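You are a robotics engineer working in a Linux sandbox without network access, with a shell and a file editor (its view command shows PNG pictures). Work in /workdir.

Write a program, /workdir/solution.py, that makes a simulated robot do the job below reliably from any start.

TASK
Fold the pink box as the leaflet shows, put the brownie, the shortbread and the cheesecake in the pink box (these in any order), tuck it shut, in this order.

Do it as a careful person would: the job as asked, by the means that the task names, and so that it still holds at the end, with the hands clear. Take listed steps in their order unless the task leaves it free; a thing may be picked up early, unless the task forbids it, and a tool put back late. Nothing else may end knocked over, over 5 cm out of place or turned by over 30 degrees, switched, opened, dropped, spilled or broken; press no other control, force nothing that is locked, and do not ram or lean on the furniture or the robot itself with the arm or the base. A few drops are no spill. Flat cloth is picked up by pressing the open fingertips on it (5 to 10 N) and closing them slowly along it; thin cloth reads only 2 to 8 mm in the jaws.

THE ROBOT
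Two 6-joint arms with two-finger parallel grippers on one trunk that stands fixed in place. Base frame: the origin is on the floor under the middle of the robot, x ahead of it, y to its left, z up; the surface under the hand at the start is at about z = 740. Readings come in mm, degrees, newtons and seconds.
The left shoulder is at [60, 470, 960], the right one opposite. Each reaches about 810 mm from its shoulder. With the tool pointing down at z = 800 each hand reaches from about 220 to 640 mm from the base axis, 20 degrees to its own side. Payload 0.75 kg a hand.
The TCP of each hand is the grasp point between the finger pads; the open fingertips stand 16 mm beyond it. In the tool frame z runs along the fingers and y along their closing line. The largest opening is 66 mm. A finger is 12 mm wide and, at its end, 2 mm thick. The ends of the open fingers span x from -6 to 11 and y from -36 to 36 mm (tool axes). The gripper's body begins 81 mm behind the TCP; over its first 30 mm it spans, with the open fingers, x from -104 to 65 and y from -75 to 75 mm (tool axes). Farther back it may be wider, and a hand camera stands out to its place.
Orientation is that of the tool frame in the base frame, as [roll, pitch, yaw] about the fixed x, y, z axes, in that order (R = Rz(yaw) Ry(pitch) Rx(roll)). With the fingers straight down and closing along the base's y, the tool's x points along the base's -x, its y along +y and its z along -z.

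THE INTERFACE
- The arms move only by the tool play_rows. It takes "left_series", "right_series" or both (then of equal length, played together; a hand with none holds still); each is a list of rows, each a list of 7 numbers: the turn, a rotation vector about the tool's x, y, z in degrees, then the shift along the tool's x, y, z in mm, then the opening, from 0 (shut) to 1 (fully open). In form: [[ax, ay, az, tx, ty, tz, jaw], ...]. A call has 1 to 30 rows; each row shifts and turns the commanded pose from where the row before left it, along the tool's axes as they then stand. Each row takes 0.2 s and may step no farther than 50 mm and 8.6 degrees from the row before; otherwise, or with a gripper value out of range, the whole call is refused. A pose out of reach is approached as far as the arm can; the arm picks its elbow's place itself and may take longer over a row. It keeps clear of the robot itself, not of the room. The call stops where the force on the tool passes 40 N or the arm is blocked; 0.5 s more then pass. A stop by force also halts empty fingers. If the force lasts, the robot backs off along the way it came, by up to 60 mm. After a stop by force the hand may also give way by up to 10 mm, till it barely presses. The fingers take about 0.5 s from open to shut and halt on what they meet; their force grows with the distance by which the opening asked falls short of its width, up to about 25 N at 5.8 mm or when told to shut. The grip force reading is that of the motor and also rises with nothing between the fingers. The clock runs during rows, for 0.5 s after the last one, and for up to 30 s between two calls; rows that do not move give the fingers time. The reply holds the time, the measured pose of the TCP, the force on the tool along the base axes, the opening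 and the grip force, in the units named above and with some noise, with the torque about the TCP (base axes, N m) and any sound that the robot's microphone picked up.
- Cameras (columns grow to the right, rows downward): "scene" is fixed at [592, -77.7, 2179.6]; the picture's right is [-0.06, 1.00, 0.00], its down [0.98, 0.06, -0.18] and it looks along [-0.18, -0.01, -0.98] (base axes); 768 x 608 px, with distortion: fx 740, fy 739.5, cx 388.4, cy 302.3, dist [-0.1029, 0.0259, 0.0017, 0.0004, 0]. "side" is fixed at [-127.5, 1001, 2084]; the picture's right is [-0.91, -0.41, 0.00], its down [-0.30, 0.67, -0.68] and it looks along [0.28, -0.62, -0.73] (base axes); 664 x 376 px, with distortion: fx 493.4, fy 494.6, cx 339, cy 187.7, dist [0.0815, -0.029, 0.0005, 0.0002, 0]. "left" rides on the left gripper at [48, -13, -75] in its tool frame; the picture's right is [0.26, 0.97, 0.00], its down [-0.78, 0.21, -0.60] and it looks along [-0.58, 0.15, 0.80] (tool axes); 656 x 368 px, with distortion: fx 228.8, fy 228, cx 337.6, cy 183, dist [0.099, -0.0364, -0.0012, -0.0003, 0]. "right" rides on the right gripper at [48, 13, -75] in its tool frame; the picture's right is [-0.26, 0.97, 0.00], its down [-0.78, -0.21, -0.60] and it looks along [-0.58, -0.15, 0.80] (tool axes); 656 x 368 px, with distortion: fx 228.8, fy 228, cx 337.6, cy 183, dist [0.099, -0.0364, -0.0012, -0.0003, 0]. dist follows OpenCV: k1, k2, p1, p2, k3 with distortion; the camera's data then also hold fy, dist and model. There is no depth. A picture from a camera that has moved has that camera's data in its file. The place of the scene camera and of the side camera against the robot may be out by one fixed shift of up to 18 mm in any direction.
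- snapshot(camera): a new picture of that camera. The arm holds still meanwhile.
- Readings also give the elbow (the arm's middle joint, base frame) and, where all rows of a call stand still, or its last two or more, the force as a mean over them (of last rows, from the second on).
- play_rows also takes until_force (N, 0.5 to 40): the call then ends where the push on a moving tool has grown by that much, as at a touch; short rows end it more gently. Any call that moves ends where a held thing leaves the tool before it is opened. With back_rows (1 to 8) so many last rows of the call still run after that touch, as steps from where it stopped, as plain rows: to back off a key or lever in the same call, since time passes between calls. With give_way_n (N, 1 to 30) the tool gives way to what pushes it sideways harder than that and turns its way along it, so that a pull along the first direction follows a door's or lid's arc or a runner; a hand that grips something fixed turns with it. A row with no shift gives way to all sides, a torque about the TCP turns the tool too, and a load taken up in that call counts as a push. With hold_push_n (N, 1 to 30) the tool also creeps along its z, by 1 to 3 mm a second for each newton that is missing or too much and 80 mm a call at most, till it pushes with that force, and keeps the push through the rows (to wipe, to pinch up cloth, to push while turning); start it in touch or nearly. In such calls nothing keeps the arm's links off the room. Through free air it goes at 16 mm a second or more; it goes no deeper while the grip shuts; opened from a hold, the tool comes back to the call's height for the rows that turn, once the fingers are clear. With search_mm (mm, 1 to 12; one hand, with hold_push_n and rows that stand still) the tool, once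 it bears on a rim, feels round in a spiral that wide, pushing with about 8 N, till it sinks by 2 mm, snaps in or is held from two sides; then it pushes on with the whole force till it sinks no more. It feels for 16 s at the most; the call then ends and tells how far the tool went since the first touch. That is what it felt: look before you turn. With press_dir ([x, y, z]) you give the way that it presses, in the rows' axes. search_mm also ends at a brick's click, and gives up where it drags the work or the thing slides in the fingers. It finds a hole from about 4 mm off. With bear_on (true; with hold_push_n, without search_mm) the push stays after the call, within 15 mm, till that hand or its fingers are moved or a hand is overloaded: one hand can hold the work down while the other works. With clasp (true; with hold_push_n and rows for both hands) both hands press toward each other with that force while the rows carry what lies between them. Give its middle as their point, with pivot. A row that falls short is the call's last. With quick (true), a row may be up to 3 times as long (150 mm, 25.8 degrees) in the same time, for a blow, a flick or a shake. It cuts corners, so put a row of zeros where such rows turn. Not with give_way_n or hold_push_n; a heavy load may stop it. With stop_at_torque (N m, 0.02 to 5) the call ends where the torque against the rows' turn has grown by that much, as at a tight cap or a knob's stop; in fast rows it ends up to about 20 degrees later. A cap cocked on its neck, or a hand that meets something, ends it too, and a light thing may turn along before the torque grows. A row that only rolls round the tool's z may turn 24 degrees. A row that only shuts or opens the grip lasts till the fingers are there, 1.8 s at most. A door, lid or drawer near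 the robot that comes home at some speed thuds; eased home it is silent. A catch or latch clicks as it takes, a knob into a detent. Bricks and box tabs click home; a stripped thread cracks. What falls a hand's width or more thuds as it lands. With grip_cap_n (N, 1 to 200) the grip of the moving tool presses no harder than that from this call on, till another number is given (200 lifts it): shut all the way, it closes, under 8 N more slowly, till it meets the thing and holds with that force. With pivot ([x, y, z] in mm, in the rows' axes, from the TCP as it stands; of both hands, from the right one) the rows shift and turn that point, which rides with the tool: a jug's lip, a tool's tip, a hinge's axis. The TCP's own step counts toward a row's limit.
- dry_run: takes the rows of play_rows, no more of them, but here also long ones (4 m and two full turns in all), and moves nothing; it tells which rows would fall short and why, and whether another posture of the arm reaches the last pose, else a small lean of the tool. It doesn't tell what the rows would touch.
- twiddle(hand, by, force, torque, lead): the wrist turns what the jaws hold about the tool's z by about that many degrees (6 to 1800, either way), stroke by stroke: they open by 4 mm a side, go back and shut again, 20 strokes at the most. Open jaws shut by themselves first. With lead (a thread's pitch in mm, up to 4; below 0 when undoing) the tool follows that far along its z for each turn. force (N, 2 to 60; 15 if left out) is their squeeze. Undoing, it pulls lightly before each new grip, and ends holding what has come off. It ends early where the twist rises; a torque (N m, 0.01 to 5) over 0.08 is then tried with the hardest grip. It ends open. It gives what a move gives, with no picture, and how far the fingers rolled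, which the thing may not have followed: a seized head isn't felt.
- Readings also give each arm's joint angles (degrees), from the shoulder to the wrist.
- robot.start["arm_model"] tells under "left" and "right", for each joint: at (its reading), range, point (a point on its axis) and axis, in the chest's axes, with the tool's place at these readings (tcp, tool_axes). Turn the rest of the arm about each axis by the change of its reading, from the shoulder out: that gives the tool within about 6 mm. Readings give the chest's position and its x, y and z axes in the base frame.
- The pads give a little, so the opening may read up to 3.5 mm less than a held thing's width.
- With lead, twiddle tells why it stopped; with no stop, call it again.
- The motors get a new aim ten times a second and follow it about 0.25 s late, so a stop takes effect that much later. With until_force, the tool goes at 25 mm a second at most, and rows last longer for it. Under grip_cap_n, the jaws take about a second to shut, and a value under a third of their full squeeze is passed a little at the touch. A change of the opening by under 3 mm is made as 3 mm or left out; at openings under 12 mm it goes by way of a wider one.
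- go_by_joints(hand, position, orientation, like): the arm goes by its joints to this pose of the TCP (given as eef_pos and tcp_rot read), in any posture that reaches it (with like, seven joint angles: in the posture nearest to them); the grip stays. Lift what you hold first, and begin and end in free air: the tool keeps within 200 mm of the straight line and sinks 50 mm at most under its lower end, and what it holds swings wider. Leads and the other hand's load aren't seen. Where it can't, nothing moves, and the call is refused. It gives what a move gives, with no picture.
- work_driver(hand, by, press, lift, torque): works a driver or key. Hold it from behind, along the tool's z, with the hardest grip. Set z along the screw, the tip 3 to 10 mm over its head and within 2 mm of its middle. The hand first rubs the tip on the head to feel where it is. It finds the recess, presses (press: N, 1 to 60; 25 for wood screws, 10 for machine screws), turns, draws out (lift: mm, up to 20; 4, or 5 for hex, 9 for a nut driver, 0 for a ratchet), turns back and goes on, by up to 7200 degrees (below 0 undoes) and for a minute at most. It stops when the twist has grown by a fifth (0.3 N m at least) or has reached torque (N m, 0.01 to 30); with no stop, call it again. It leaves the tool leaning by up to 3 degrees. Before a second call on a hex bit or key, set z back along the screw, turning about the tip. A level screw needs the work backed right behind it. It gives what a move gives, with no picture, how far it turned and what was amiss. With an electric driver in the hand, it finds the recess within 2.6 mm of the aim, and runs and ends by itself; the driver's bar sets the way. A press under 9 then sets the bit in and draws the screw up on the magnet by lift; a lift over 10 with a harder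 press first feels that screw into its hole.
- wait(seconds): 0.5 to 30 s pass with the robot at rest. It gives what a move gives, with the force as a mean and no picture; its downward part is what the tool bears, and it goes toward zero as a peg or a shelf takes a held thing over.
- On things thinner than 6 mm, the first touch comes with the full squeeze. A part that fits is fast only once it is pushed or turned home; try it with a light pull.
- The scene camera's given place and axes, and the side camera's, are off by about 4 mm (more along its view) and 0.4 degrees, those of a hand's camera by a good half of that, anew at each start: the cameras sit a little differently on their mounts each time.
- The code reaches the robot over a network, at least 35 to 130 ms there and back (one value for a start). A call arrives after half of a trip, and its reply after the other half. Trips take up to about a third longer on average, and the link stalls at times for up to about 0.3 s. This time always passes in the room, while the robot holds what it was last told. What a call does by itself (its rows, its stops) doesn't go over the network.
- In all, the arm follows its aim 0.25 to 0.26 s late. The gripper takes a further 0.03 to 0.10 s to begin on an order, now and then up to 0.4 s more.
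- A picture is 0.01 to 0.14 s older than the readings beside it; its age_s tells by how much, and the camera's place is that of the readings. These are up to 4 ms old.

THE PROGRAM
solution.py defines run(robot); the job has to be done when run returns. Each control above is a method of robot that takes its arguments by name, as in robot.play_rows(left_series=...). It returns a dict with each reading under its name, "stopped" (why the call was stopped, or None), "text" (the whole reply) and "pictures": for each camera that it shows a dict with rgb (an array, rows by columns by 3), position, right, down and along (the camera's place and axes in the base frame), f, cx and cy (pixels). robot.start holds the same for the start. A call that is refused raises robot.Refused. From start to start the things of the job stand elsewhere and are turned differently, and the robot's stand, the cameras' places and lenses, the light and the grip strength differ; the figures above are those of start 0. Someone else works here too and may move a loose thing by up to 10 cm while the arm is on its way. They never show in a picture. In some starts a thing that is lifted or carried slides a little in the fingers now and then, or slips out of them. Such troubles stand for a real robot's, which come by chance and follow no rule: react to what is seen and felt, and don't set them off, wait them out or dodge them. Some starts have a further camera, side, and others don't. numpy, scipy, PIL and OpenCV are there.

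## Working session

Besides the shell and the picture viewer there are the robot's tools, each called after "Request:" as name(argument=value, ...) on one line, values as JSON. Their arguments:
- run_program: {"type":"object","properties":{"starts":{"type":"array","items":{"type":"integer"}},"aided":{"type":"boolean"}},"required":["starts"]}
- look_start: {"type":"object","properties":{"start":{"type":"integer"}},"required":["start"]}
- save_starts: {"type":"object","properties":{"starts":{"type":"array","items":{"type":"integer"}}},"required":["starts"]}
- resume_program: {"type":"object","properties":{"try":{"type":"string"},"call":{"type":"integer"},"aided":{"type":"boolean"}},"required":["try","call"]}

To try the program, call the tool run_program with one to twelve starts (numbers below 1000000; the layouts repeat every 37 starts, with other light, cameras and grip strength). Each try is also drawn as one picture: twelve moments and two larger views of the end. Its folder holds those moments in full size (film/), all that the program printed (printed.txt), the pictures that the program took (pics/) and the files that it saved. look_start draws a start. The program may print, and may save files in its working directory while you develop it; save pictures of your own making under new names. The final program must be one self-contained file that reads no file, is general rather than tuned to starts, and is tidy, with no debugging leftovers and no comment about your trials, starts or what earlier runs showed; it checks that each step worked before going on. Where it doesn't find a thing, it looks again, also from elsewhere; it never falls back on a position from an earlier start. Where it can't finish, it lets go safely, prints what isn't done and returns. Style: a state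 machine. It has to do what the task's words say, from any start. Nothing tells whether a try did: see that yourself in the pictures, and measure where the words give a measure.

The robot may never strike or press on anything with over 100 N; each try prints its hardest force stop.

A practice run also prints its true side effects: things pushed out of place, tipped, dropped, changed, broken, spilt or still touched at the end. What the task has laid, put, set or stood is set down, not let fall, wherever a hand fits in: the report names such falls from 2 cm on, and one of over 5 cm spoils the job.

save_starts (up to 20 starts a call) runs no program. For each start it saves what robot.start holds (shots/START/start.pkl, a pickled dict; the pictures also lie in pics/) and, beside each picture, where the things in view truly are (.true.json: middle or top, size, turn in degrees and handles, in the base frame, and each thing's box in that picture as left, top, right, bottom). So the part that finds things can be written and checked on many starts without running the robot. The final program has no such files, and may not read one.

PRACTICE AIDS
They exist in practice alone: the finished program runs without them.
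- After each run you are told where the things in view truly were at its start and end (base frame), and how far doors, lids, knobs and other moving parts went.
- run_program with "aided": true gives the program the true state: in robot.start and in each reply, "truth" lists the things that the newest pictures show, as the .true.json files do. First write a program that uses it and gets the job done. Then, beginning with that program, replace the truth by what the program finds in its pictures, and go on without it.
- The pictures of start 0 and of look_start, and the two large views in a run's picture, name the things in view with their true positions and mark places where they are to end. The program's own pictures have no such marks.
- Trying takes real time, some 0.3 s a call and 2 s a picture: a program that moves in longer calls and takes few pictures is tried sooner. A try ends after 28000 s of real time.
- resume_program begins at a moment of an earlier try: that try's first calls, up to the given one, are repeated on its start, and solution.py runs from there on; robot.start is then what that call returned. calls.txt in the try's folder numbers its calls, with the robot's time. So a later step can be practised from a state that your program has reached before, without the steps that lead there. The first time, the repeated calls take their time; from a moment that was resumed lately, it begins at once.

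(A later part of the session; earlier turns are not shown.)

```bash
cd /workdir; cat src/e_eyes.py; cat src/c_box.py
```

```text
class Eyes:
    """Looks at the things from good viewpoints and keeps the room up to date."""

    def __init__(self, rig, room):
        self.rig, self.room = rig, room
        self.scene_error = np.eye(4)
        self.table = None                       # the scene camera's view of the table, without the arms
        self.seen = {}                          # for each hand, the pixels that have shown card or wood

    def park(self, arm):
        pose = hand((280, -480 * arm.side, 1000), 0)
        if not np.allclose(arm.goal, pose):
            travel(self.rig, self.room, arm, Point(pose, WIDE))

    def overview(self):
        for arm in self.rig.arms:
            self.park(arm)
        self.table = self.rig.view()
        self.table.pose = self.scene_error @ self.table.pose
        return self.table

    def view_from(self, arm, eye, target, headings):
        """Takes a picture from as near to `eye` as the hand may go, its camera facing one of these headings."""
        self.park(self.rig.other(arm))
        things, outward = obstacles(self.rig, self.room, arm), heading(target - arm.shoulder)
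        headings = sorted(headings, key=lambda looks: abs(wrap(looks - outward)))
        inward = unit((arm.shoulder - eye) * (1, 1, 0))
        for back, up in sorted(product(range(0, 300, 20), (0, 40, 80, -40)), key=norm):
            for looks in headings:
                pose = viewing(arm, eye + back * inward + up * Z, target, looks)
                if arm.room(pose) > 4 and clearance(self.room, things, pose, WIDE) > 30:
                    return self.view_at(arm, pose)
        raise Trouble('the %s hand has no view there' % arm.name)

    def view_at(self, arm, pose):
        travel(self.rig, self.room, arm, Point(pose, WIDE), rest=2)
        return self.rig.view(arm)

    def mask_fingers(self, views):
        for view in views:
            seen = cv2.medianBlur(np.uint8(np.maximum(view.pink, view.wood) > .55), 5)
            self.seen[view.arm.name] = seen | self.seen.get(view.arm.name, 0)
        for view in views:
            seen = cv2.morphologyEx(self.seen[view.arm.name], cv2.MORPH_CLOSE, np.ones((7, 7)))
            view.free = np.float32(cv2.erode(seen, np.ones((7, 7)), borderValue=0))
        return views

    def blank_points(self):
        return apply(self.room.box, card_points(self.room.angles))

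    def cluttered(self, spot):
        """The share of the table round a spot that does not show bare wood."""
        around = np.arange(-45, 46, 5.)
        bare = np.float32((self.table.wood > .4) & (self.table.wood > 2 * self.table.pink))
        return 1 - self.table.plan(bare, spot[0] + around, spot[1] + around, TABLE).mean()

    def find_box(self, view, turns):
        for angles in self.room.shapes():
            box = find_box(view, angles, np.array([400., -150]), (300, 400), turns, 6.)
            if box is not None:
                x, y, turn = place_of(box)
                box = find_box(view, angles, np.array([x, y]), (12, 12), turn + np.arange(-4, 5), 2.)
            if box is not None:
                return box
        raise Trouble('the box is not in sight')

    def find_cake(self, name, not_at=None):
        """Searches the table for a cake, from above and then with the left hand's camera."""
        cake = find_cake(self.table, name, np.array([470., 100]), (260, 380), mm=3.)
        if cake is not None and not_at is not None and norm((cake - not_at)[:2, 3]) < 30:
            cake = None
        for x, y in product((360, 520), (60, 200, 340)):
            if cake is None:
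                spot = np.array([x, y, TABLE])
                view = self.view_from(self.rig.left, spot + 330 * Z, spot, (0, -90, 90))
                cake = find_cake(view, name, spot[:2], (160, 160), mm=2.)
        if cake is None:
            raise Trouble('the %s is not in sight' % name)
        return cake

    def survey(self):
        view = self.overview()
        self.room.box, self.room.leaflet = self.find_box(view, np.arange(0, 360, 4.)), find_leaflet(view)
        self.room.cakes = {name: self.find_cake(name) for name in CAKES}
        self.room.table_from = np.vstack([self.blank_points(), self.room.cake_points()])[:, 0].min()
        return True

    def blank_views(self, arm):
        """Views of the flat blank from hand poses like those of the strokes, or as near to them as there is room."""
        self.park(self.rig.other(arm))
        box, things = self.room.box, obstacles(self.rig, self.room, arm)
        outward = heading(box[:3, 3] - arm.shoulder)
        for looks, lean, roll, ahead, height in ((-70, -3, -9, -30, 130), (0, -30, 0, -30, 150), (70, -3, 9, -30, 130),
                                                 (70, 9, -28, 10, 70), (0, 25, 0, -10, 70), (-70, 9, 28, 10, 70),
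                                                 (-20, -9, 30, -60, 80), (20, -9, -30, -60, 80)):
            for up, back in sorted(product((0, 40, 80, 120), range(-40, 400, 10)), key=lambda by: by[0] + abs(by[1])):
                pose = hand(box[:3, 3] + Rz(outward) @ (ahead - back, 0, height + up), outward + looks, lean, roll)
                if arm.room(pose) > 4 and clearance(self.room, things, pose, WIDE) > 35:
                    yield self.view_at(arm, pose)
                    break

    def calibrate(self):
        """Finds the arms' joint offsets and the cameras' seats from views of the flat blank."""
        before = self.room.box
        views = self.mask_fingers([view for arm in self.rig.arms[::-1] for view in self.blank_views(arm)])
        sightings = list(filter(None, (sight_blank(view, before) for view in views)))
        self.survey()
        moved = place_of(inv(before) @ self.room.box)
        if norm(moved[:2]) > 4 or abs(moved[2]) > 1.5:
            raise Trouble('the blank was moved meanwhile')
        if any(sum(sighting[0].arm is arm for sighting in sightings) < 4 for arm in self.rig.arms):
            raise Trouble('too few views of the blank')
        box = calibrate(self.rig.arms, sightings, before)
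        self.scene_error = frame((box - before)[:3, 3]) @ self.scene_error
        self.survey()
        self.room.box = box
        return True

    def viewpoints(self, name, along):
        """What to look at to judge a crease, the way across it, and two places to look from (box frame)."""
        panel = PANELS[name]
        if name.endswith(' ear'):
            spot, out = np.array([93 * panel.out[0], 60 * PANELS[panel.parent].out[1], 30]), X
        elif name == 'base':
            spot, out = np.array([30, 0, 30]), X
        elif name == 'flap' and self.room.shapes()[0]['lid'] > 20:
            return np.array([-10, 0, 70]), X, [(20, 0, 370), (200, 0, 290)]
        else:
            on_crease = panel.pivot + along * abs(panel.out[[1, 0, 2]])
            spot = apply(unfolded(self.room.shapes()[0])[name], on_crease + .4 * panel.width * panel.out)
            out = panel.out
        return spot, out, [spot + 250 * Z + aside * out for aside in (-95, 95)]

    def look(self, arm, name, along=0.):
        """Two views of a panel, from either side of its crease, give the box's pose and its creases' angles."""
        room = self.room
        for _ in range(3):
            spot, out, eyes = self.viewpoints(name, along)
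            eyes = sorted(apply(room.box, eyes), key=lambda eye: norm(eye - arm.pose[:3, 3]))
            headings = heading(room.box[:3, :3] @ out) + np.array([0, 180])
            if self.observe([self.view_from(arm, eye, apply(room.box, spot), headings) for eye in eyes], name):
                return
            room.box = self.find_box(self.overview(), place_of(room.box)[2] + np.arange(-40, 41, 4.))
        raise Trouble('the box cannot be made out')

    def observe(self, views, name):
        """Fits the box to the views and tells whether it fits. Creases are let loose where edges are missing."""
        room = self.room
        loose = {name} | {crease for crease, angle in room.expected.items() if abs(angle - room.angles[crease]) > 14}
        fit = max((fit_box(self.mask_fingers(views), room.box, angles, loose) for angles in room.shapes()),
                  key=lambda fit: fit.worth(fit.x))
        astray = {crease for panel, found, due in zip(PANELS, *fit.support(fit.x)) if found < .4 * due - 6
                  for crease in line_of(panel)}
        if astray:
            again = fit_box(views, on_table(*fit.x[:3]), fit.angles(fit.x), loose | astray)
            fit = again if again.worth(again.x) > fit.worth(fit.x) + 12 else fit
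        found, due = map(sum, fit.support(fit.x))
        self.fit, self.astray = fit, astray
        if found > max(50, .6 * due):
            room.box, room.angles, room.expected = on_table(*fit.x[:3]), fit.seen_angles(), {}
            return True

    def look_at_cake(self, name, close=True):
        """Finds a cake with a hand's camera; with `close`, again from just above it."""
        room, height = self.room, 270
        for _ in range(5):
            was = room.cakes[name]
            arm = min(self.rig.arms, key=lambda arm: norm(was[:3, 3] - arm.shoulder) + 90 * (arm is self.rig.right))
            target = was[:3, 3] + 20 * Z
            view = self.view_from(arm, target + height * Z, target, heading(target - arm.shoulder) + np.array([0, 180]))
            boxed = abs(apply(inv(room.box), target)[:2]).max() < 90
            cake = find_cake(view, name, target[:2], (120, 120), TABLE + CARD * boxed, 2.)
            if cake is None:
                self.overview()
                room.cakes[name], height = self.find_cake(name, was), 270
                continue
            room.cakes[name] = cake
            if norm((cake - was)[:2, 3]) < 20:
                fine = find_cake(view, name, cake[:2, 3], (6, 6), cake[2, 3])
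                room.cakes[name] = cake if fine is None else fine
                if not close or height < 200:
                    return
                height = 165
        raise Trouble('the %s is not in sight' % name)


# ------------------------------------------------------------------------------------------------ the things
# Box frame: origin under the middle of the base, u (x) toward the front wall, v (y) across, z up. The box is
# worked with its front toward the left arm, so that the side at +v is the one near the robot.
CARD = 3.
WALL, RIM, INNER, LID = 51.1, 6.7, 48.9, 183.3          # from crease to crease, or to the free edge
CAKES = {'cheesecake': (65., 42., 23.), 'shortbread': (65., 40., 19.), 'brownie': (50., 50., 22.)}


class Panel:
    """A flat piece of the blank. It turns up about a crease through `pivot`, from which it lies toward `out`."""

    def __init__(self, parent, pivot, out, outline):
        self.parent, self.pivot, self.out = parent, np.r_[pivot, CARD / 2], np.r_[out, 0.]
        outline = np.array(outline, np.float32)
        self.outline = (outline if cv2.contourArea(outline, True) > 0 else outline[::-1]).astype(float)
        self.face = np.insert(self.outline, 2, CARD / 2, 1)
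        self.width = ((self.outline - pivot) @ out).max()
        spots = product(*map(partial(sweep, step=12), self.outline.min(0), self.outline.max(0)))
        self.points = np.array([(*spot, CARD / 2) for spot in spots if cv2.pointPolygonTest(outline, spot, True) > -3])

    def hinge(self, angle):
        R = rotm(angle * np.array([self.out[1], -self.out[0], 0]))
        return frame(self.pivot - R @ self.pivot, R)


def cut_blank():
    def mirrored(*half):
        return list(half) + [(u, -v) for u, v in half[::-1]]

    panels = {
        'base': Panel(None, (0, 0), (0, 0), mirrored((96.6, 91.5), (-96.6, 91.5))),
        'front': Panel('base', (96.6, 0), (1, 0), mirrored((147.7, 92), (96.6, 92))),
        'rim': Panel('front', (147.7, 0), (1, 0), mirrored((154.4, 88.5), (147.7, 88.5))),
        'inner': Panel('rim', (154.4, 0), (1, 0), mirrored((203.3, 86), (154.4, 88.5))),
        'back': Panel('base', (-96.6, 0), (-1, 0), mirrored((-96.6, 92), (-147.7, 92))),
        'lid': Panel('back', (-147.7, 0), (-1, 0), mirrored((-147.7, 87.2), (-331, 87.2))),
        'flap': Panel('lid', (-331, 0), (-1, 0), mirrored((-331, 83), (-374.5, 70.5)))}
    side = np.array([(93.2, 91.5), (93.2, 142.7), (-93.2, 142.7), (-93.2, 91.5)])
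    wing = np.array([(-155, 87.2), (-156, 95), (-162, 105), (-178, 118), (-202, 130.5), (-308, 130.5), (-325, 87.2)])
    ear = np.array([(93.2, 94.5), (152.3, 94.5), (152.3, 131), (132.5, 141), (93.2, 141)])
    for name, v in (('far', -1), ('near', 1)):
        panels[name + ' side'] = Panel('base', (0, 91.5 * v), (0, v), side * (1, v))
        panels[name + ' wing'] = Panel('lid', (0, 87.2 * v), (0, v), wing * (1, v))
        for end, u in (('front', 1), ('back', -1)):
            panels['%s %s ear' % (name, end)] = Panel(name + ' side', (93.2 * u, 0), (u, 0), ear * (u, v))
    return panels


PANELS = cut_blank()
CREASES = list(PANELS)[1:]


def unfolded(angles):
    """Where each panel lies in the box frame, for these crease angles."""
    poses = {}
    for name, panel in PANELS.items():
        poses[name] = poses[panel.parent] @ panel.hinge(angles.get(name, 0.)) if panel.parent else np.eye(4)
    return poses


def card_points(angles):
    return np.vstack([apply(pose, PANELS[name].points) for name, pose in unfolded(angles).items()])


def cake_block(name):
    length, width, height = CAKES[name]
    return (-length / 2, length / 2), (-width / 2, width / 2), (0, height)


class Room:
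    """What is known of the box, of the cakes and of what the hands must keep clear of."""
    PLATFORM = ((-300, 180), (-800, 800), (0, 832))          # the robot's own stand

    def __init__(self):
        self.box = None                                      # pose of the box frame
        self.angles = dict.fromkeys(CREASES, 0.)
        self.expected = {}                                   # angles that a stroke should have left, not yet seen
        self.cakes = {}                                      # pose of each cake, at the middle of its foot
        self.leaflet = None                                  # pose of the middle of its foot, and half its width
        self.table_from = None                               # the table is known to reach this near the robot

    def shapes(self):
        """The box's angles if the last stroke worked, and if it did not."""
        return [{**self.angles, **self.expected}] + [self.angles] * bool(self.expected)

    def standing_card(self):
        points = np.vstack([card_points(angles) for angles in self.shapes()])
        return apply(self.box, points[points[:, 2] > 7]) if self.box is not None else np.zeros((0, 3))

    def cake_points(self, but=None):
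        return np.vstack([np.zeros((0, 3))] + [apply(pose, shell(cake_block(name), 8))
                                               for name, pose in self.cakes.items() if name != but])

    def off_leaflet(self, points):
        if self.leaflet is None:
            return np.inf
        pose, half = self.leaflet
        x, y, z = apply(inv(pose), points).T
        return np.max([.85 * (.6 * z - x), abs(y) - half, z - 300], 0).min()

    def off_fixtures(self, points):
        return min(off_block(points, self.PLATFORM).min(), self.off_leaflet(points))
```

```bash
cd /workdir; cat src/h_job.py
```

```text
# ------------------------------------------------------------------------------------------------ the job
# Where the arms work best on each part: the middle of the base (x, y), and where and how the hand meets the crease.
Fold = namedtuple('Fold', 'station along side goal top')
FOLDS = {'far side': Fold((325, -200), -55, 1, 79, 140), 'near side': Fold((460, -200), -55, -1, 79, 140),
         'inner': Fold((362, -290), 0, -1, 60, 140), 'far wing': Fold((345, -20), -245, 1, 87, 138),
         'flap': Fold((365, -25), 0, 1, 53, 110), 'near wing': Fold((460, -30), -240, -1, 87, 138)}
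EAR_STATION, LOCK_STATION, LID_STATION, FILL_STATION = (380, -225), (385, -90), (400, -15), (370, 20)
KEEP_CLEAR = 190                                # cakes must lie beyond this y while the box is folded
SHELF = {'cheesecake': (33, -39), 'shortbread': (33, 39), 'brownie': (-30, 8)}         # their places in the box
ENOUGH, AMPLE = 5, 16                           # margins of a rehearsal


class Job:
    """The state machine. A state's method returns True when its step is seen to be done; otherwise it has made one
    stroke toward that and is entered again."""

    def __init__(self, robot):
        self.rig, self.room = Rig(robot), Room()
        self.left, self.right = self.rig.arms
        self.eyes = Eyes(self.rig, self.room)
        self.visits, self.strokes, self.locked, self.sides = Counter(), Counter(), False, ['far side', 'near side']
        ears = ['far back ear', 'near back ear', 'near front ear', 'far front ear']
        self.states = {
            'survey the table': self.eyes.survey,
            'calibrate the arms': self.eyes.calibrate,
            'set the cakes aside': self.set_cakes_aside,
            'raise the first side wall': partial(self.raise_side, 0),
            'raise the second side wall': partial(self.raise_side, 1),
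            **{'turn in the ' + name: partial(self.turn_in, name) for name in ears},
            'raise the inner wall': partial(self.raise_panel, 'inner'),
            'lock the front wall': self.lock,
            **{'raise the ' + name: partial(self.raise_panel, name) for name in ('far wing', 'flap', 'near wing')},
            **{'square the ' + name: partial(self.square, name) for name in ears[1::-1]},
            'raise the back wall': self.raise_back,
            **{'put in the ' + name: partial(self.put_in, name) for name in CAKES},
            'tuck the box shut': self.shut}
        self.state = next(iter(self.states))

    def run(self):
        names = list(self.states)
        while self.state and self.visits[self.state] < 24:
            self.visits[self.state] += 1
            try:
                if self.states[self.state]():
                    print('Done:', self.state)
                    self.state = dict(zip(names, names[1:])).get(self.state)
            except (Trouble, self.rig.robot.Refused) as trouble:
                print('Trouble (%s): %s' % (self.state, trouble))
                self.recover()
        self.recover(park=True)
        if self.state:
            print('Not done:', ', '.join(names[names.index(self.state):]))

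    def recover(self, park=False):
        """Each hand lets go and draws back into free air."""
        for arm in self.rig.arms:
            try:
                if clearance(self.room, obstacles(self.rig, self.room, arm), arm.pose, arm.width) < 30:
                    gap, back = min(WIDE, arm.width + 22) if arm.width > .8 else 0, arm.pose @ frame(-45 * Z)
                    self.rig.move({arm: [Point(arm.pose, gap)]}, step=8, rest=3, grip=FIRM)
                    self.rig.move({arm: [back, raised(back, 25)]}, step=10, rest=2)
                    arm.resume()
                if park:
                    self.eyes.park(arm)
            except (Trouble, self.rig.robot.Refused) as trouble:
                print('Trouble in drawing back: %s' % trouble)

    def look(self, arm, name, along=0.):
        self.eyes.look(arm, name, along)
        if self.locked and self.room.angles['front'] < 70:
            self.state = 'lock the front wall'
            raise Trouble('the front wall has come open')

    # -------------------------------------------------------------------------------------------- choosing strokes
    def rehearse(self, stroke, place, cake=None):
        rehearsal = Rehearsal(self.rig, self.room, place, cake)
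        stroke(rehearsal)
        return rehearsal

    def choose(self, strokes, place):
        """The first of these strokes that has ample room with the box at `place`, or else the one with most."""
        own = 4 + self.room.off_leaflet(apply(place, card_points(self.room.angles)))
        best = (-np.inf, None)
        for stroke in strokes:
            best = max(best, (self.rehearse(stroke, place).margin, stroke), key=lambda choice: choice[0])
            if best[0] >= AMPLE:
                break
        return min(best[0], own), best[1]

    def perform(self, stroke, place, cake=None):
        first = self.rehearse(stroke, place, cake).arms[0]
        self.eyes.park(self.rig.other(first))
        stroke(Performance(self.rig, self.room, place))

    def walls(self):
        return [name for name in self.sides if self.room.angles[name] > 60]

    def stationed(self, strokes, station):
        """The stroke to make if the box stands well for it; otherwise the box is moved and None is returned.
        The box can be turned only by a wall."""
        margin, stroke = self.choose(strokes, self.room.box)
        turn = 90 if self.walls() else place_of(self.room.box)[2]
        astray = place_of(self.room.box) - (*station, turn)
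        if margin >= ENOUGH and norm(astray[:2]) < (45 if margin >= AMPLE else 35) and abs(wrap(astray[2])) < 9:
            return stroke
        best = (-np.inf, None)
        for shift in sorted(product(range(-72, 73, 12), repeat=2), key=norm):
            place = on_table(*np.add(station, shift), turn)
            if AMPLE - norm(shift) / 8 > best[0]:
                best = max(best, (min(AMPLE, self.choose(strokes, place)[0]) - norm(shift) / 8, place),
                           key=lambda choice: choice[0])
        astray = place_of(inv(best[1]) @ self.room.box)
        if abs(astray[2]) < 8 and norm(astray[:2]) < (25 if margin >= ENOUGH else 7) and margin > -3:
            return stroke
        self.move_box(best[1])
        return None

    def move_box(self, to):
        flat = self.room.angles['back'] < 15
        ways = [partial(carry, arm=arm, name=name, along=along, side=FOLDS[name].side * arm.side, lean=lean, to=to)
                for arm in self.rig.arms[::-1 if flat else 1] for name in sorted(self.walls())[::-1]
                for lean in (0, 12, 25) for along in ((-40, -65, 0) if flat else (30,))]
        if flat:
            shifted = frame(to[:3, 3], self.room.box[:3, :3])
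            ways += [partial(drag, spot=spot, looks=looks, lean=lean, to=shifted)
                     for lean, looks in ((0, -90), (20, -30), (35, -45)) for spot in ((-50, -15), (-50, 25))]
        margin, stroke = self.choose(ways, self.room.box)
        if margin < -3:
            raise Trouble('the box cannot be moved')
        self.perform(stroke, self.room.box)

    def work(self, strokes, station, expect):
        """Makes one of the strokes, or first moves the box. `expect` holds the angles that it should leave."""
        stroke = self.stationed(strokes, station)
        if stroke:
            self.strokes[self.state] += 1
            try:
                self.perform(stroke, self.room.box)
            finally:
                self.room.expected = expect

    def reached(self, angle, goal, usual):
        """A crease that stays short of its goal after the usual number of strokes is let off a little."""
        return angle >= goal - 2 * max(0, self.strokes[self.state] + 1 - usual)

    # -------------------------------------------------------------------------------------------- folding
    def raise_side(self, rank):
        """The side wall that the arm reaches better as the blank lies comes first."""
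        if not self.strokes:
            self.sides.sort(reverse=place_of(self.room.box)[2] > 96)
        return self.raise_panel(self.sides[rank])

    def raise_panel(self, name):
        fold = FOLDS[name]
        self.look(self.right, name, fold.along)
        angle = self.room.angles[name] + (self.room.angles['rim'] if name == 'inner' else 0)
        if angle > 45 and self.reached(angle, fold.goal, 4):
            return True
        where = dict(name=name, along=fold.along, side=fold.side)
        if angle < (17 if self.strokes[self.state] < 3 else 11):
            strokes, expect = [partial(prise, **where)], {name: 22}
        elif 'wing' in name and angle > 55:
            strokes, expect = [partial(flatten, **where)], {name: 90}
        else:
            strokes = [partial(scoop, slant=slant, top=fold.top, **where) for slant in (32, 43, 55)]
            expect = {'inner': 60, 'rim': 4} if name == 'inner' else {name: sprung(fold.top) - 2}
        self.work([partial(stroke, lean=lean) for stroke in strokes for lean in (0, 8, 16)], fold.station, expect)

    @staticmethod
    def ear_strokes(name, top):
        return [partial(turn_ear, name=name, flip=flip, slant=slant, top=top)
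                for slant in (0, 8, -8, 16, -16) for flip in (1, -1)]

    def turn_in(self, name):
        self.look(self.right, name)
        if self.reached(self.room.angles[name], 72, 2):
            return True
        self.work(self.ear_strokes(name, 143), EAR_STATION, {name: 80})

    def square(self, name):
        """The back wall closes over the back ears only if they stand square."""
        self.look(self.right, name)
        if self.reached(self.room.angles[name], 86.5, 2):
            return True
        self.work([partial(steadied, stroke=stroke, across=-42 if 'near' in name else 42)
                   for stroke in self.ear_strokes(name, 154)], LID_STATION, {name: 90})

    def lock(self):
        self.locked = False
        self.look(self.left if self.room.box[1, 3] > LOCK_STATION[1] - 50 else self.right, 'front')
        angles, strokes = self.room.angles, self.strokes[self.state]
        if angles['front'] < 80 or (self.rig.clicks < 2 and angles['rim'] + angles['inner'] < 168):
            self.rig.clicks = 0
            self.work([lock_front], LOCK_STATION, {'front': 90, 'rim': 80, 'inner': 99, 'near side': 88, 'far side': 88,
                                                   'near front ear': 90, 'far front ear': 90})
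        elif self.rig.clicks < 2 and strokes < 7:
            self.work([partial(press_rim, along=(0, 45, -45)[strokes % 3])], LOCK_STATION, {})
        else:
            self.locked = True
        return self.locked

    def raise_back(self):
        self.look(self.right, 'lid')
        back, lid = self.room.angles['back'], self.room.angles['lid']
        if back + lid > 24:
            return True
        if lid_point(back, lid)[1] < 11:
            stroke, expect = lift_lid, {'back': 8, 'lid': -2}
        else:
            stroke, expect = raise_back, {'back': 35, 'lid': -1}
        self.work([partial(steadied, stroke=stroke, across=0)], LID_STATION, expect)

    # -------------------------------------------------------------------------------------------- the cakes
    def cake_strokes(self, name, arm, places, most=np.inf):
        """Yields (awkwardness, stroke) for each way to take a cake to the first of `places(grasp)` that has room."""
        cake = self.room.cakes[name]
        for awkwardness, grasp, gap in cake_grasps(name):
            if awkwardness > most:
                return
            stroke = partial(move_cake, arm=arm, name=name, grasp=grasp, gap=gap)
            if arm.room(cake @ grasp) > 1 and self.rehearse(partial(stroke, to=cake), cake, name).margin > 4:
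                for to in places:
                    if self.rehearse(partial(stroke, to=to), cake, name).margin > 4:
                        yield awkwardness, partial(stroke, to=to)
                        break

    def handy(self, name):
        return any(self.cake_strokes(name, self.left, [self.room.cakes[name]], most=15))

    def set_aside(self, name):
        """The stroke that takes a cake to free table near the left arm, and its awkwardness."""
        cake, others = self.room.cakes[name], np.vstack([self.room.cake_points(but=name), self.eyes.blank_points()])
        for arm, ys in ((self.left, range(KEEP_CLEAR + 20, 400, 20)), (self.right, range(-60, 60, 20))):
            spots = [np.array([x, y, TABLE]) for x, y in product(range(340, 560, 20), ys)]
            spots = [spot for spot in spots if norm((others - spot)[:, :2], axis=1).min() > 72]
            near = cake[:3, 3] if arm is self.left else self.left.shoulder
            spots.sort(key=lambda spot: norm(spot - near) + 1500 * self.eyes.cluttered(spot))
            places = [frame(spot, Rz(heading(spot - arm.shoulder) - heading(cake[:3, 3] - arm.shoulder)) @ cake[:3, :3])
                      for spot in spots[:25]]
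            for awkwardness, stroke in self.cake_strokes(name, arm, places):
                return awkwardness + 200 * (arm is self.right), stroke
        return np.inf, None

    def make_cake_stroke(self, name, stroke):
        if stroke is None:
            raise Trouble('the %s cannot be taken' % name)
        self.perform(stroke, self.room.cakes[name], name)
        self.room.cakes[name] = stroke.keywords['to']

    def set_cakes_aside(self):
        todo = [name for name, cake in self.room.cakes.items() if cake[1, 3] < KEEP_CLEAR or not self.handy(name)]
        if not todo:
            return True
        name = min(todo, key=lambda name: self.set_aside(name)[0])
        self.eyes.look_at_cake(name)
        self.make_cake_stroke(name, self.set_aside(name)[1])
        self.eyes.look_at_cake(name, close=False)

    def inside(self, name):
        return abs(apply(inv(self.room.box) @ self.room.cakes[name], shell(cake_block(name), 100))[:, :2]).max() < 82

    def put_in(self, name):
        self.look(self.left, 'base')
        if not self.stationed([partial(brace_front)], FILL_STATION):
            return False
        self.eyes.look_at_cake(name, close=not self.inside(name))
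        if self.inside(name):
            return True
        places = [self.room.box @ frame((*SHELF[name], CARD), Rz(turn))
                  for turn in (range(0, 360, 90) if name == 'brownie' else (90, 270))]
        stroke = next(self.cake_strokes(name, self.left, places, most=30), None) or self.set_aside(name)
        self.make_cake_stroke(name, stroke[1])

    # -------------------------------------------------------------------------------------------- closing
    def shut(self):
        self.look(self.left, 'flap')
        angles = self.room.angles
        down = angles['back'] + angles['lid']
        if down > 177 or (down > 172 and self.strokes[self.state] > 3):
            return True
        if down > 166:
            self.work([press_lid], FILL_STATION, {'back': 89, 'lid': 91, 'flap': 87})
        elif down > 80:
            self.work([tuck], np.add(FILL_STATION, (0, 25)), {'back': 87, 'lid': 86, 'flap': 90})
        else:
            self.work([bend_lid], FILL_STATION, {'back': 53, 'lid': 47})


def run(robot):
    Job(robot).run()
```

```bash
cd /workdir; cat src/g_strokes.py
```

```text
# ------------------------------------------------------------------------------------------------ the strokes
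HINGE = np.array([0, CARD / 2])
FIRM = 200                                      # a grip without a cap


def sprung(angle):
    """Where a crease comes to rest after it was held at this angle."""
    return .62 * angle - 4


def slope(angles, name):
    """A panel's angle to the table."""
    return sum(angles[part] for part in (('front', 'rim', 'inner') if name == 'inner' else (name,)))


def chain(*links):
    """The point that lies at the end of these (length, angle) links from a crease."""
    return HINGE + sum(polar(*link) for link in links)


def outer_face(angle):
    return polar(CARD / 2, angle - 90)


class Section:
    """Hand poses in an upright plane across a panel's crease, with the jaws closing in that plane.

    Points and forces are (outward, up) from the foot of the crease. `side` picks the way that the camera faces,
    and the fingers point `lean` degrees that way."""

    def __init__(self, name, along, side, lean=0.):
        panel = PANELS[name]
        self.origin = panel.pivot * (1, 1, 0) + along * abs(panel.out[[1, 0, 2]])
        self.out, self.side, self.lean = panel.out, side, lean

    def at(self, point, tilt, gap, finger=0., force=(0, 0)):
        """The hand's top leans outward by `tilt`. The fingertip at `point` is `finger` outward of the middle."""
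        pose = hand(self.origin + point[0] * self.out + point[1] * Z, heading(-self.out) - 90 * self.side,
                    self.lean, tilt * self.side, -finger * self.side)
        return Point(pose, gap, force[0] * self.out + force[1] * Z)

    def outer(self, point, tilt, gap, force=(0, 0)):
        return self.at(point, tilt, gap, gap / 2, force)

    def inner(self, point, tilt, gap, force=(0, 0)):
        return self.at(point, tilt, gap, -gap / 2, force)


def across_card(angles, name, spot, down, flip, slant):
    """Hand pose with the fingertips on both faces of a panel, at `spot` of the blank and pointing along `down`."""
    z, y = Rz(slant) @ np.r_[down, 0.], flip * Z
    return unfolded(angles)[name] @ frame((*spot, CARD / 2), np.stack([np.cross(y, z), y, z], 1)) @ frame(-4 * X)


def pinch(do, arm, at):
    """Pinches card. `at(lift, gap)` is the hand drawn back by `lift` from the pinch."""
    do.reach(arm, at(32, 30))
    do.move(arm, [at(0, 30), at(0, 0)], step=10, rest=2, grip=FIRM)
    if do.width(arm, CARD) < .8:
        raise Trouble('the %s hand missed the card' % arm.name)


def let_go(do, arm, at):
    do.move(arm, [at(0, 0), at(0, 28), at(0, 28), at(0, 28), at(45, 28)], step=12)


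def on_wall(do, name, along, side, lean):
    """A pinch from above on a standing wall."""
    cut, angle = Section(name, along, side, lean), do.angles[name]
    return lambda lift, gap: cut.at(chain((27 + lift, angle)), 90 - angle, gap)


def pin(do, arm, pose, gap, force):
    do.reach(arm, Point(raised(pose, 12), gap))
    do.move(arm, [raised(pose, 1), Point(pose, gap, -force * Z)], step=4)


def unpin(do, arm, pose):
    do.move(arm, [pose, raised(pose, 7), raised(pose, 14)], step=7)


def drag(do, spot, looks, lean, to):
    """Slides the blank under the open fingertips."""
    pose = hand((*spot, CARD), looks, lean)
    pin(do, do.right, pose, WIDE, 18)
    do.slide(do.right, to)
    unpin(do, do.right, pose)


def carry(do, arm, name, along, side, lean, to):
    """Slides the box by one of its walls."""
    at = on_wall(do, name, along, side, lean)
    pinch(do, arm, at)
    do.slide(arm, to)
    let_go(do, arm, at)


def prise(do, name, along, side, lean):
    """Lifts a low panel's edge: one finger pins the card behind the crease, the other bears on the cut edge,
    and the hand rocks back over the first."""
    arm, cut, flat = do.right, Section(name, along, side, lean), slope(do.angles, name) < 5
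    width = INNER if name == 'inner' else PANELS[name].width
    span, press, top = min(64, width + 16), 20, 44
    level = np.degrees(CARD / span)

    def pinning(tilt, gap, force=(0, 0), lift=0, held=span):
        return cut.at((width - span - 3, CARD + lift), tilt, gap, -held / 2, force)

    do.reach(arm, cut.outer((width + 8, 12), 6, span))
    do.move(arm, [cut.outer((width + 8, 1), 6, span), cut.outer((width + 8, 0), 6, span, (0, -3)),
                  cut.outer((width - 3, 0), 6, span, (-3, -3)), pinning(level, span, (-3, -6)),
                  pinning(level, span, (-3, -press))], step=4)
    tilts = [level] * 3 + list(sweep(level, -.75, .25)) if flat else sweep(level, 1, .25)
    do.move(arm, [pinning(tilt, 0, (-6, -press)) for tilt in tilts], grip=12 if flat else 9)
    gap = do.width(arm, span) - 14
    for tilt in sweep(-12, -top, 8):
        held = do.width(arm, span - 3) - 1
        do.move(arm, [pinning(tilt, gap, (-6, -press), held=held)], turn=4, rest=12 * flat)
    do.wait(6)
    do.move(arm, [pinning(-top, gap, (0, -6), held=held), pinning(-top, WIDE, (0, -3)), pinning(-top, WIDE, (0, -3)),
                  pinning(-top, WIDE, lift=6), pinning(-top / 2, WIDE, lift=50)], step=12)


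def scoop(do, name, along, side, lean, slant, top):
    """Slips a finger under a lifted edge, `slant` steeper than the panel, pinches the panel and bends it to `top`."""
    arm, cut, start = do.right, Section(name, along, side, lean), max(10, slope(do.angles, name))
    entry, span = min(85, start + slant), np.interp(slant, (30, 50), (32, 44))
    lag = 5 if name == 'inner' else np.interp(start, (10, 25), (.3 * slant, 0))      # a short grip leaves it slanted

    def edge(angle):
        if name != 'inner':
            return chain((PANELS[name].width, angle))
        front = np.interp(angle, (start, top - lag), (0, 6))
        return chain((WALL, front), (RIM, (angle + front) / 2), (INNER, angle)) - (WALL + RIM, 0)

    lip = edge(start) + outer_face(start)
    depth = min(24, (lip[1] - min(2.5, lip[1] / 4)) / sin(entry))
    inside, z = lip - polar(depth, entry) + (-3, .5)

    def under(out, gap, lift=0.):
        return cut.outer((out, z + lift), 90 - entry, gap)

    def holding(angle, gap=0, lift=0):
        return cut.at(edge(angle - lag) - polar(depth, angle) + (0, lift), 90 - angle, gap)

    do.reach(arm, under(lip[0] + 11, span, 12))
    do.move(arm, [under(lip[0] + 11, span), under(lip[0] + 4, span)], step=4)
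    do.settle(arm)
    do.move(arm, [under(inside, span)] + [under(inside, gap) for gap in sweep(span, 20, 2)], step=4, grip=FIRM)
    do.move(arm, [Point(between(under(inside, 20).pose, holding(entry).pose, t), max(0, 20 - 26 * t))
                  for t in sweep(.1, 1, .1)], step=10, rest=2)
    if do.width(arm, CARD) < .8:
        raise Trouble('the %s slipped out of the pinch' % name)
    do.move(arm, [holding(angle) for angle in sweep(entry, top, 5)], step=10)
    do.wait(10)
    rest = sprung(top - lag) + lag - (8 if name == 'inner' else 0)
    do.move(arm, [holding(angle) for angle in sweep(top - 7, rest, 7)]
            + [holding(rest, 26), holding(rest, 26), holding(rest, 26, 45)], step=14)


def flatten(do, name, along, side, lean):
    """Lays a standing wing nearly flat on the lid, so that it springs back no farther than upright."""
    arm, cut, press = do.right, Section(name, along, side, lean), 20

    def pinning(tilt, gap, force=press, lift=0):
        return cut.inner((-49, CARD + lift), -tilt, gap, (0, -force))

    way = [pinning(*step) for step in ((12, 65), (20, 62), (26, 57), (30, 48), (30, 40), (30, 32), (30, 25), (30, 22))]
    do.reach(arm, pinning(3, WIDE, 0, 14))
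    do.move(arm, [pinning(3, WIDE, 0, 1), pinning(3, WIDE)], step=4, grip=FIRM)
    do.move(arm, way, turn=3, rest=3)
    do.wait(10)
    do.move(arm, way[-2:1:-1] + [pinning(20, WIDE), pinning(12, WIDE, 0), pinning(12, WIDE, 0, 10),
                                 pinning(12, WIDE, 0, 55)], step=12)


def turn_ear(do, name, flip, slant, top):
    """Pinches an ear from above and swings it in to `top`."""
    u, v = PANELS[name].out[0], PANELS[PANELS[name].parent].out[1]

    def holding(angle, lift=0, gap=0):
        spot = (u * 137, v * (123 + lift))
        return Point(across_card({**do.angles, name: angle}, name, spot, (0, -v), flip, slant), gap)

    pinch(do, do.right, partial(holding, do.angles[name]))
    do.move(do.right, [holding(angle) for angle in sweep(do.angles[name], top, 6)], step=12)
    do.wait(10)
    do.move(do.right, [holding(angle) for angle in sweep(top - 7, sprung(top), 7)], step=14)
    let_go(do, do.right, partial(holding, sprung(top)))


def steadied(do, stroke, across):
    """Does a stroke with the right hand while the left one holds the base down."""
    pose = hand((22, across, CARD), 180, 24)
    pin(do, do.left, pose, WIDE, 16)
    stroke(do)
    unpin(do, do.left, pose)
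    do.move(do.left, [raised(pose, 70)])


def lift_front(do):
    """Lifts the front wall off the table by the standing inner wall."""
    cut = Section('front', 68, -1, 8)
    start, bend, top, rest = do.angles['front'], do.angles['rim'] + do.angles['inner'], 50, 23

    def holding(front, inner, lift=0, gap=0, force=(0, 0)):
        return cut.at(chain((WALL + RIM, front), (INNER - 22 + lift, inner)), 90 - inner, gap, 0, force)

    pinch(do, do.left, partial(holding, start, start + bend))
    do.move(do.left, [holding(front, np.interp(front, (start, top), (start + bend, 102)), force=polar(3, front + 90))
                      for front in sweep(start, top, 5)], step=10)
    do.wait(4)
    let_go(do, do.left, partial(holding, rest, rest + bend))
    return rest


def on_rim(along, z, force=0, u=105):
    """The shut right hand, with a finger's flank level over the rim of the front wall."""
    return Point(hand((u, along, z), 270, 0, 61), 0, -force * Z)


def bear_on_rim(do, along):
    do.reach(do.right, on_rim(along, 105, u=20))
    do.move(do.right, [on_rim(along, 80, u=90)])
    do.reach(do.right, on_rim(along, 70))
    do.move(do.right, [on_rim(along, 60), on_rim(along, 57, 10)], step=3, rest=3)


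def leave_rim(do, along):
    do.move(do.right, [on_rim(along, z) for z in (54, 62, 80)], step=4)


def press_rim(do, along):
    """Presses the rolled front wall down till its tabs click home."""
    bear_on_rim(do, along)
    for force in (26, 33, 28, 35):
        if not do.latched:
            do.move(do.right, [on_rim(along, 51, force)], step=3, rest=20)
    leave_rim(do, along)


def lock_front(do):
    """Raises the front wall, rolls the inner wall over it and presses the tabs into their slots."""
    left, right, cut = do.left, do.right, Section('front', 68, -1, 10)

    def under(front, force=0):
        return cut.outer(chain((46, front)) + outer_face(front), 38, WIDE, polar(force, front + 90))

    def rolling(bend):
        """One fingertip stays low behind the front wall while the other one takes the inner wall round."""
        rim, low, push = (np.interp(bend, (64, 106, 140), part) for part in ((3, 8, 18), (36, 35, 29), (2, 4, 6)))
        across = (2, low) - chain((WALL, 89), (RIM, 89 + rim), (34, 89 + bend)) - outer_face(89 + bend)
        return cut.outer((2, low), max(0, -heading(across)), norm(across), (-2, -push))

    def squeezing(gap, lift=0):
        return Section('front', 66, -1, 24).at((-3.1, 28 + lift), 0, gap)

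    base, bent = hand((-39, -30, CARD), -6, 24), do.angles['rim'] + do.angles['inner']
    pin(do, right, base, 33, 20)
    if do.angles['front'] < 60:
        front = do.angles['front'] if do.angles['front'] > 18 else lift_front(do)
        beside = polar(58, front) + (12, -16)
        beside[1] = max(1, beside[1])
        do.reach(left, cut.outer(beside + (15, 15), 38, WIDE))
        do.move(left, [cut.outer(beside + (6, 0), 38, WIDE), under(front - 8)]
                + [under(angle, 3) for angle in sweep(front - 3, 89, 4)], step=8)
    else:
        do.reach(left, cut.outer((14, 56), 38, WIDE))
        do.move(left, [cut.outer((10, 46), 38, WIDE), under(89, 3)], step=6)
    do.move(left, [cut.outer((2, z), 54, WIDE, (-2, 0)) for z in (45, 36)], step=4, turn=4, rest=2)
    do.move(left, [rolling(bend) for bend in sweep(max(55, min(bent, 110) - 10), 146, 5)], step=4, turn=3, rest=3)
    do.wait(5)
    do.move(left, [cut.at((-3.1, 30), 0, 0, 0, (0, -4))], step=3, rest=6)
    for _ in range(5):
        if do.width(left, 8) > 8.4:
            do.wait(4)
    if not 5 < do.width(left, 8) < 12:
        do.move(left, [cut.at((-3.1, 30), 0, WIDE), cut.at((-20, 100), 20, WIDE)], step=8, rest=2)
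        raise Trouble('the inner wall did not roll over')
    do.move(left, [cut.at((-3.1, 30), 0, 18), squeezing(18), squeezing(0)], turn=3, rest=10)
    unpin(do, right, base)
    do.move(right, [raised(base, 95)])
    bear_on_rim(do, -45)
    for _ in range(3):
        if not do.latched:
            do.move(right, [on_rim(-45, 52, 28)], step=3, rest=4)
            for grip in (12, 8, 5, 3):                            # the lighter the pinch, the farther the wall sinks
                do.move(left, [squeezing(0)], rest=15, grip=grip)
            do.move(right, [on_rim(-45, 51, 33)], step=3, rest=8)
    do.move(left, [squeezing(WIDE)], rest=3)
    if not do.latched:
        do.wait(6)
    do.move(left, [squeezing(WIDE, 60)], step=12)
    leave_rim(do, -45)


def lid_point(back, lid, along=LID):
    """A point of the lid's outer face, in a section across the back wall's crease."""
    return chain((WALL, back), (along, back + lid)) + outer_face(back + lid)


def lift_lid(do):
    """Lifts the flat lid by a wing, so that a finger can get under it."""
    def holding(back, lift=0, gap=0, force=0):
        pose = across_card({**do.angles, 'back': back, 'lid': 0}, 'near wing', (-250, 108 + lift), (0, -1), -1, 22)
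        return Point(pose, gap, force * np.array([sin(back) - 2 * cos(back), 0, 2 * sin(back) + cos(back)]))

    pinch(do, do.right, partial(holding, do.angles['back'] + .8 * do.angles['lid']))
    do.move(do.right, [holding(back, force=1) for back in sweep(do.angles['back'], 45, 3)], step=14)
    do.wait(8)
    do.move(do.right, [holding(back) for back in sweep(45, 14, 4)], step=14)
    let_go(do, do.right, partial(holding, 14))


def raise_back(do):
    """Pushes the lid and the back wall up from below, a little past upright."""
    cut, start = Section('back', 0, 1, -8), do.angles['back'] + .8 * do.angles['lid']

    def under(back, away=(0, 0)):
        out, up = lid_point(back, 0) - polar(20, max(45, back))
        return cut.outer(np.add((out, max(4, up)), away), 45, WIDE)

    do.reach(do.right, under(start, (46, 8)))
    do.move(do.right, [under(start, (40, 0)), under(start)], step=10)
    do.move(do.right, [under(back) for back in sweep(start, 96, 3)], step=14)
    do.wait(10)
    do.move(do.right, [under(back) for back in sweep(92, 36, 4)] + [under(36, (50, -15))], step=14)


def front_stick(point, force=(0, 0), tilt=45):
    """The shut left hand, reaching in over the front wall."""
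    return Section('front', 0, -1, 10).at(point, tilt, 0, 2, force)


def brace_front(do):
    do.reach(do.left, front_stick((12, 30)))
    do.move(do.left, [front_stick((3.4, 28))], step=4)


def unbrace_front(do):
    do.move(do.left, [front_stick((14, 32)), front_stick((68, 70))], step=10)


def bend_lid(do):
    """Brings the lid nearly down once, so that it stays bent over."""
    cut, start = Section('back', 0, 1, -8), do.angles['back'] + .8 * do.angles['lid']

    def behind(back, lid, away=(0, 0)):
        tilt = np.interp(lid, (40, 80), (46, 40))
        return cut.at(lid_point(back, lid) - polar(25, max(116 - tilt, back + lid)) + away, tilt, 0, -2)

    brace_front(do)
    do.reach(do.right, behind(start, 0, (40, 0)))
    do.move(do.right, [behind(back, 0) for back in sweep(start - 2, 88, 3)], step=12)
    do.move(do.right, [behind(88, lid) for lid in sweep(0, 60, 2)], step=10)
    unbrace_front(do)
    do.move(do.right, [behind(88, lid) for lid in sweep(60, 82, 2)], step=10)
    do.wait(10)
    do.move(do.right, [behind(88, lid) for lid in sweep(80, 0, 3)] + [behind(88, 0, (35, 10))], step=12)


def tuck(do):
    """The right hand sits astride the back corner and brings the lid down; the left one folds the flap inside."""
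    left, right, cut = do.left, do.right, Section('back', 0, 1, -8)
    flap, top = do.angles['flap'], 112

    def astride(lid, away=(0, 0)):
        low, along = np.array([CARD / 2, 43.]), polar(1, 90 + lid)
        to_hinge = low - lid_point(90, lid, 0)
        high = (to_hinge @ along + np.sqrt((to_hinge @ along) ** 2 - to_hinge @ to_hinge + WIDE ** 2)) * along
        push = (-2 * (lid > 58), 0)
        return cut.outer(low + away, min(50, 180 - heading(high - to_hinge)), WIDE, push)

    def on_flap(lid, bend, away=(0, 0)):
        out, up = chain((WALL, 90), (LID, 90 + lid), (33, 90 + lid + bend)) + outer_face(90 + lid + bend)
        return front_stick(np.add((-out - 2 * 96.6, up), away), (-.05 * (bend - flap) * (not any(away)), 0))

    def lower(lids, step):
        do.move(right, [astride(lid) for lid in lids], step=step)
        do.settle(right)

    brace_front(do)
    do.reach(right, astride(0, (85, 0)))
    do.move(right, [astride(0, (30, 0))], step=8)
    lower([0, *sweep(44, 58, 2)], 6)
    unbrace_front(do)
    lower(sweep(58, 71, 1), 6)
    do.move(left, [on_flap(71, flap, (45, 15))], step=20)
    do.move(left, [on_flap(71, flap, (10, 8))], step=10, rest=2)
    do.settle(left)
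    do.move(left, [on_flap(71, bend) for bend in sweep(flap, top, 5)], step=4, rest=2)
    lids = sweep(72, 78, 1)
    do.together({left: [on_flap(lid, top) for lid in lids], right: [astride(lid) for lid in lids]}, step=10)
    lower([78], 6)
    lower(sweep(79, 83, 1), 6)
    do.move(left, [on_flap(78, top, away) for away in ((6, 2), (28, 14), (60, 50))], step=5)
    do.move(right, [astride(83, away)._replace(force=(0, 0, 0)) for away in ((10, 15), (40, 70))], step=8)


def press_lid(do):
    """Presses the lid down level with the rim."""
    def at(z):
        return front_stick((-25, z), tilt=20)

    do.reach(do.left, at(90))
    do.move(do.left, [at(70), at(51)], step=4, rest=10)
    do.move(do.left, [at(60), at(95)], step=6)


def cake_grasps(name):
    """Ways to take a cake, as (awkwardness, hand pose in the cake's frame, opening), the plainest first."""
    length, width, _ = CAKES[name]
    choices = product(range(0, 360, 90 if length == width else 180), (0, 10, -10, 20, -20, 30, -30),
                      (0, 15, 30, 40, 46, -15, -30, -38), (0, 8, -8, 15, -15), (0, 10, -10, 18, -18))
    ranked = sorted((max(lean, -1.3 * lean) + 2 * abs(skew) + 4 * abs(roll) + 1.5 * abs(along),
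                     turn, skew, lean, roll, along) for turn, skew, lean, roll, along in choices)
    own = shell(cake_block(name), 5)
    for awkwardness, turn, skew, lean, roll, along in ranked:
        gap = WIDE if skew or roll else min(WIDE, width + 16)
        tip = Rz(turn) @ (along * X + 10 * sin(lean) * Rz(skew) @ X) + max(4, 1 + gap / 2 * abs(sin(roll))) * Z
        pose = hand(tip, turn + skew, lean, roll)
        if hand_points(pose, gap)[:len(BODY_POINTS), 2].min() > 8 and all(
                off_hand(own, raised(pose, lift), gap) > 3 for lift in (0, 10, 20) if skew or roll):
            yield awkwardness, pose, gap


def move_cake(do, arm, name, grasp, gap, to):
    """Takes a cake in a light grip, carries it low and sets it down at `to`."""
    width, goal = CAKES[name][1], inv(do.place) @ to @ grasp
    do.reach(arm, Point(raised(grasp, 34), gap))
    if not do.sees(arm, name):
        raise Trouble('the %s is no longer there' % name)
    do.move(arm, [grasp], step=8, rest=1)
    do.move(arm, [Point(grasp, width - 7)], rest=10, grip=3)
    do.move(arm, [Point(grasp, width - 17)], rest=4)
    try:
        do.convey(arm, grasp, goal)
        held = do.width(arm, width) > width - 13
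        if held:
            do.move(arm, [raised(goal, 8), raised(goal, .5)], step=6, rest=2)
    except Trouble:
        do.convey(arm, inv(do.place) @ arm.goal, grasp)
        do.move(arm, [grasp, Point(grasp, gap), raised(grasp, 60)], step=8)
        raise
    if not held:
        raise Trouble('the %s slipped out of the fingers' % name)
    do.move(arm, [Point(raised(goal, .5), width + 8)], rest=3)
    do.move(arm, [raised(goal, 25), raised(goal, 75)], step=14)
```

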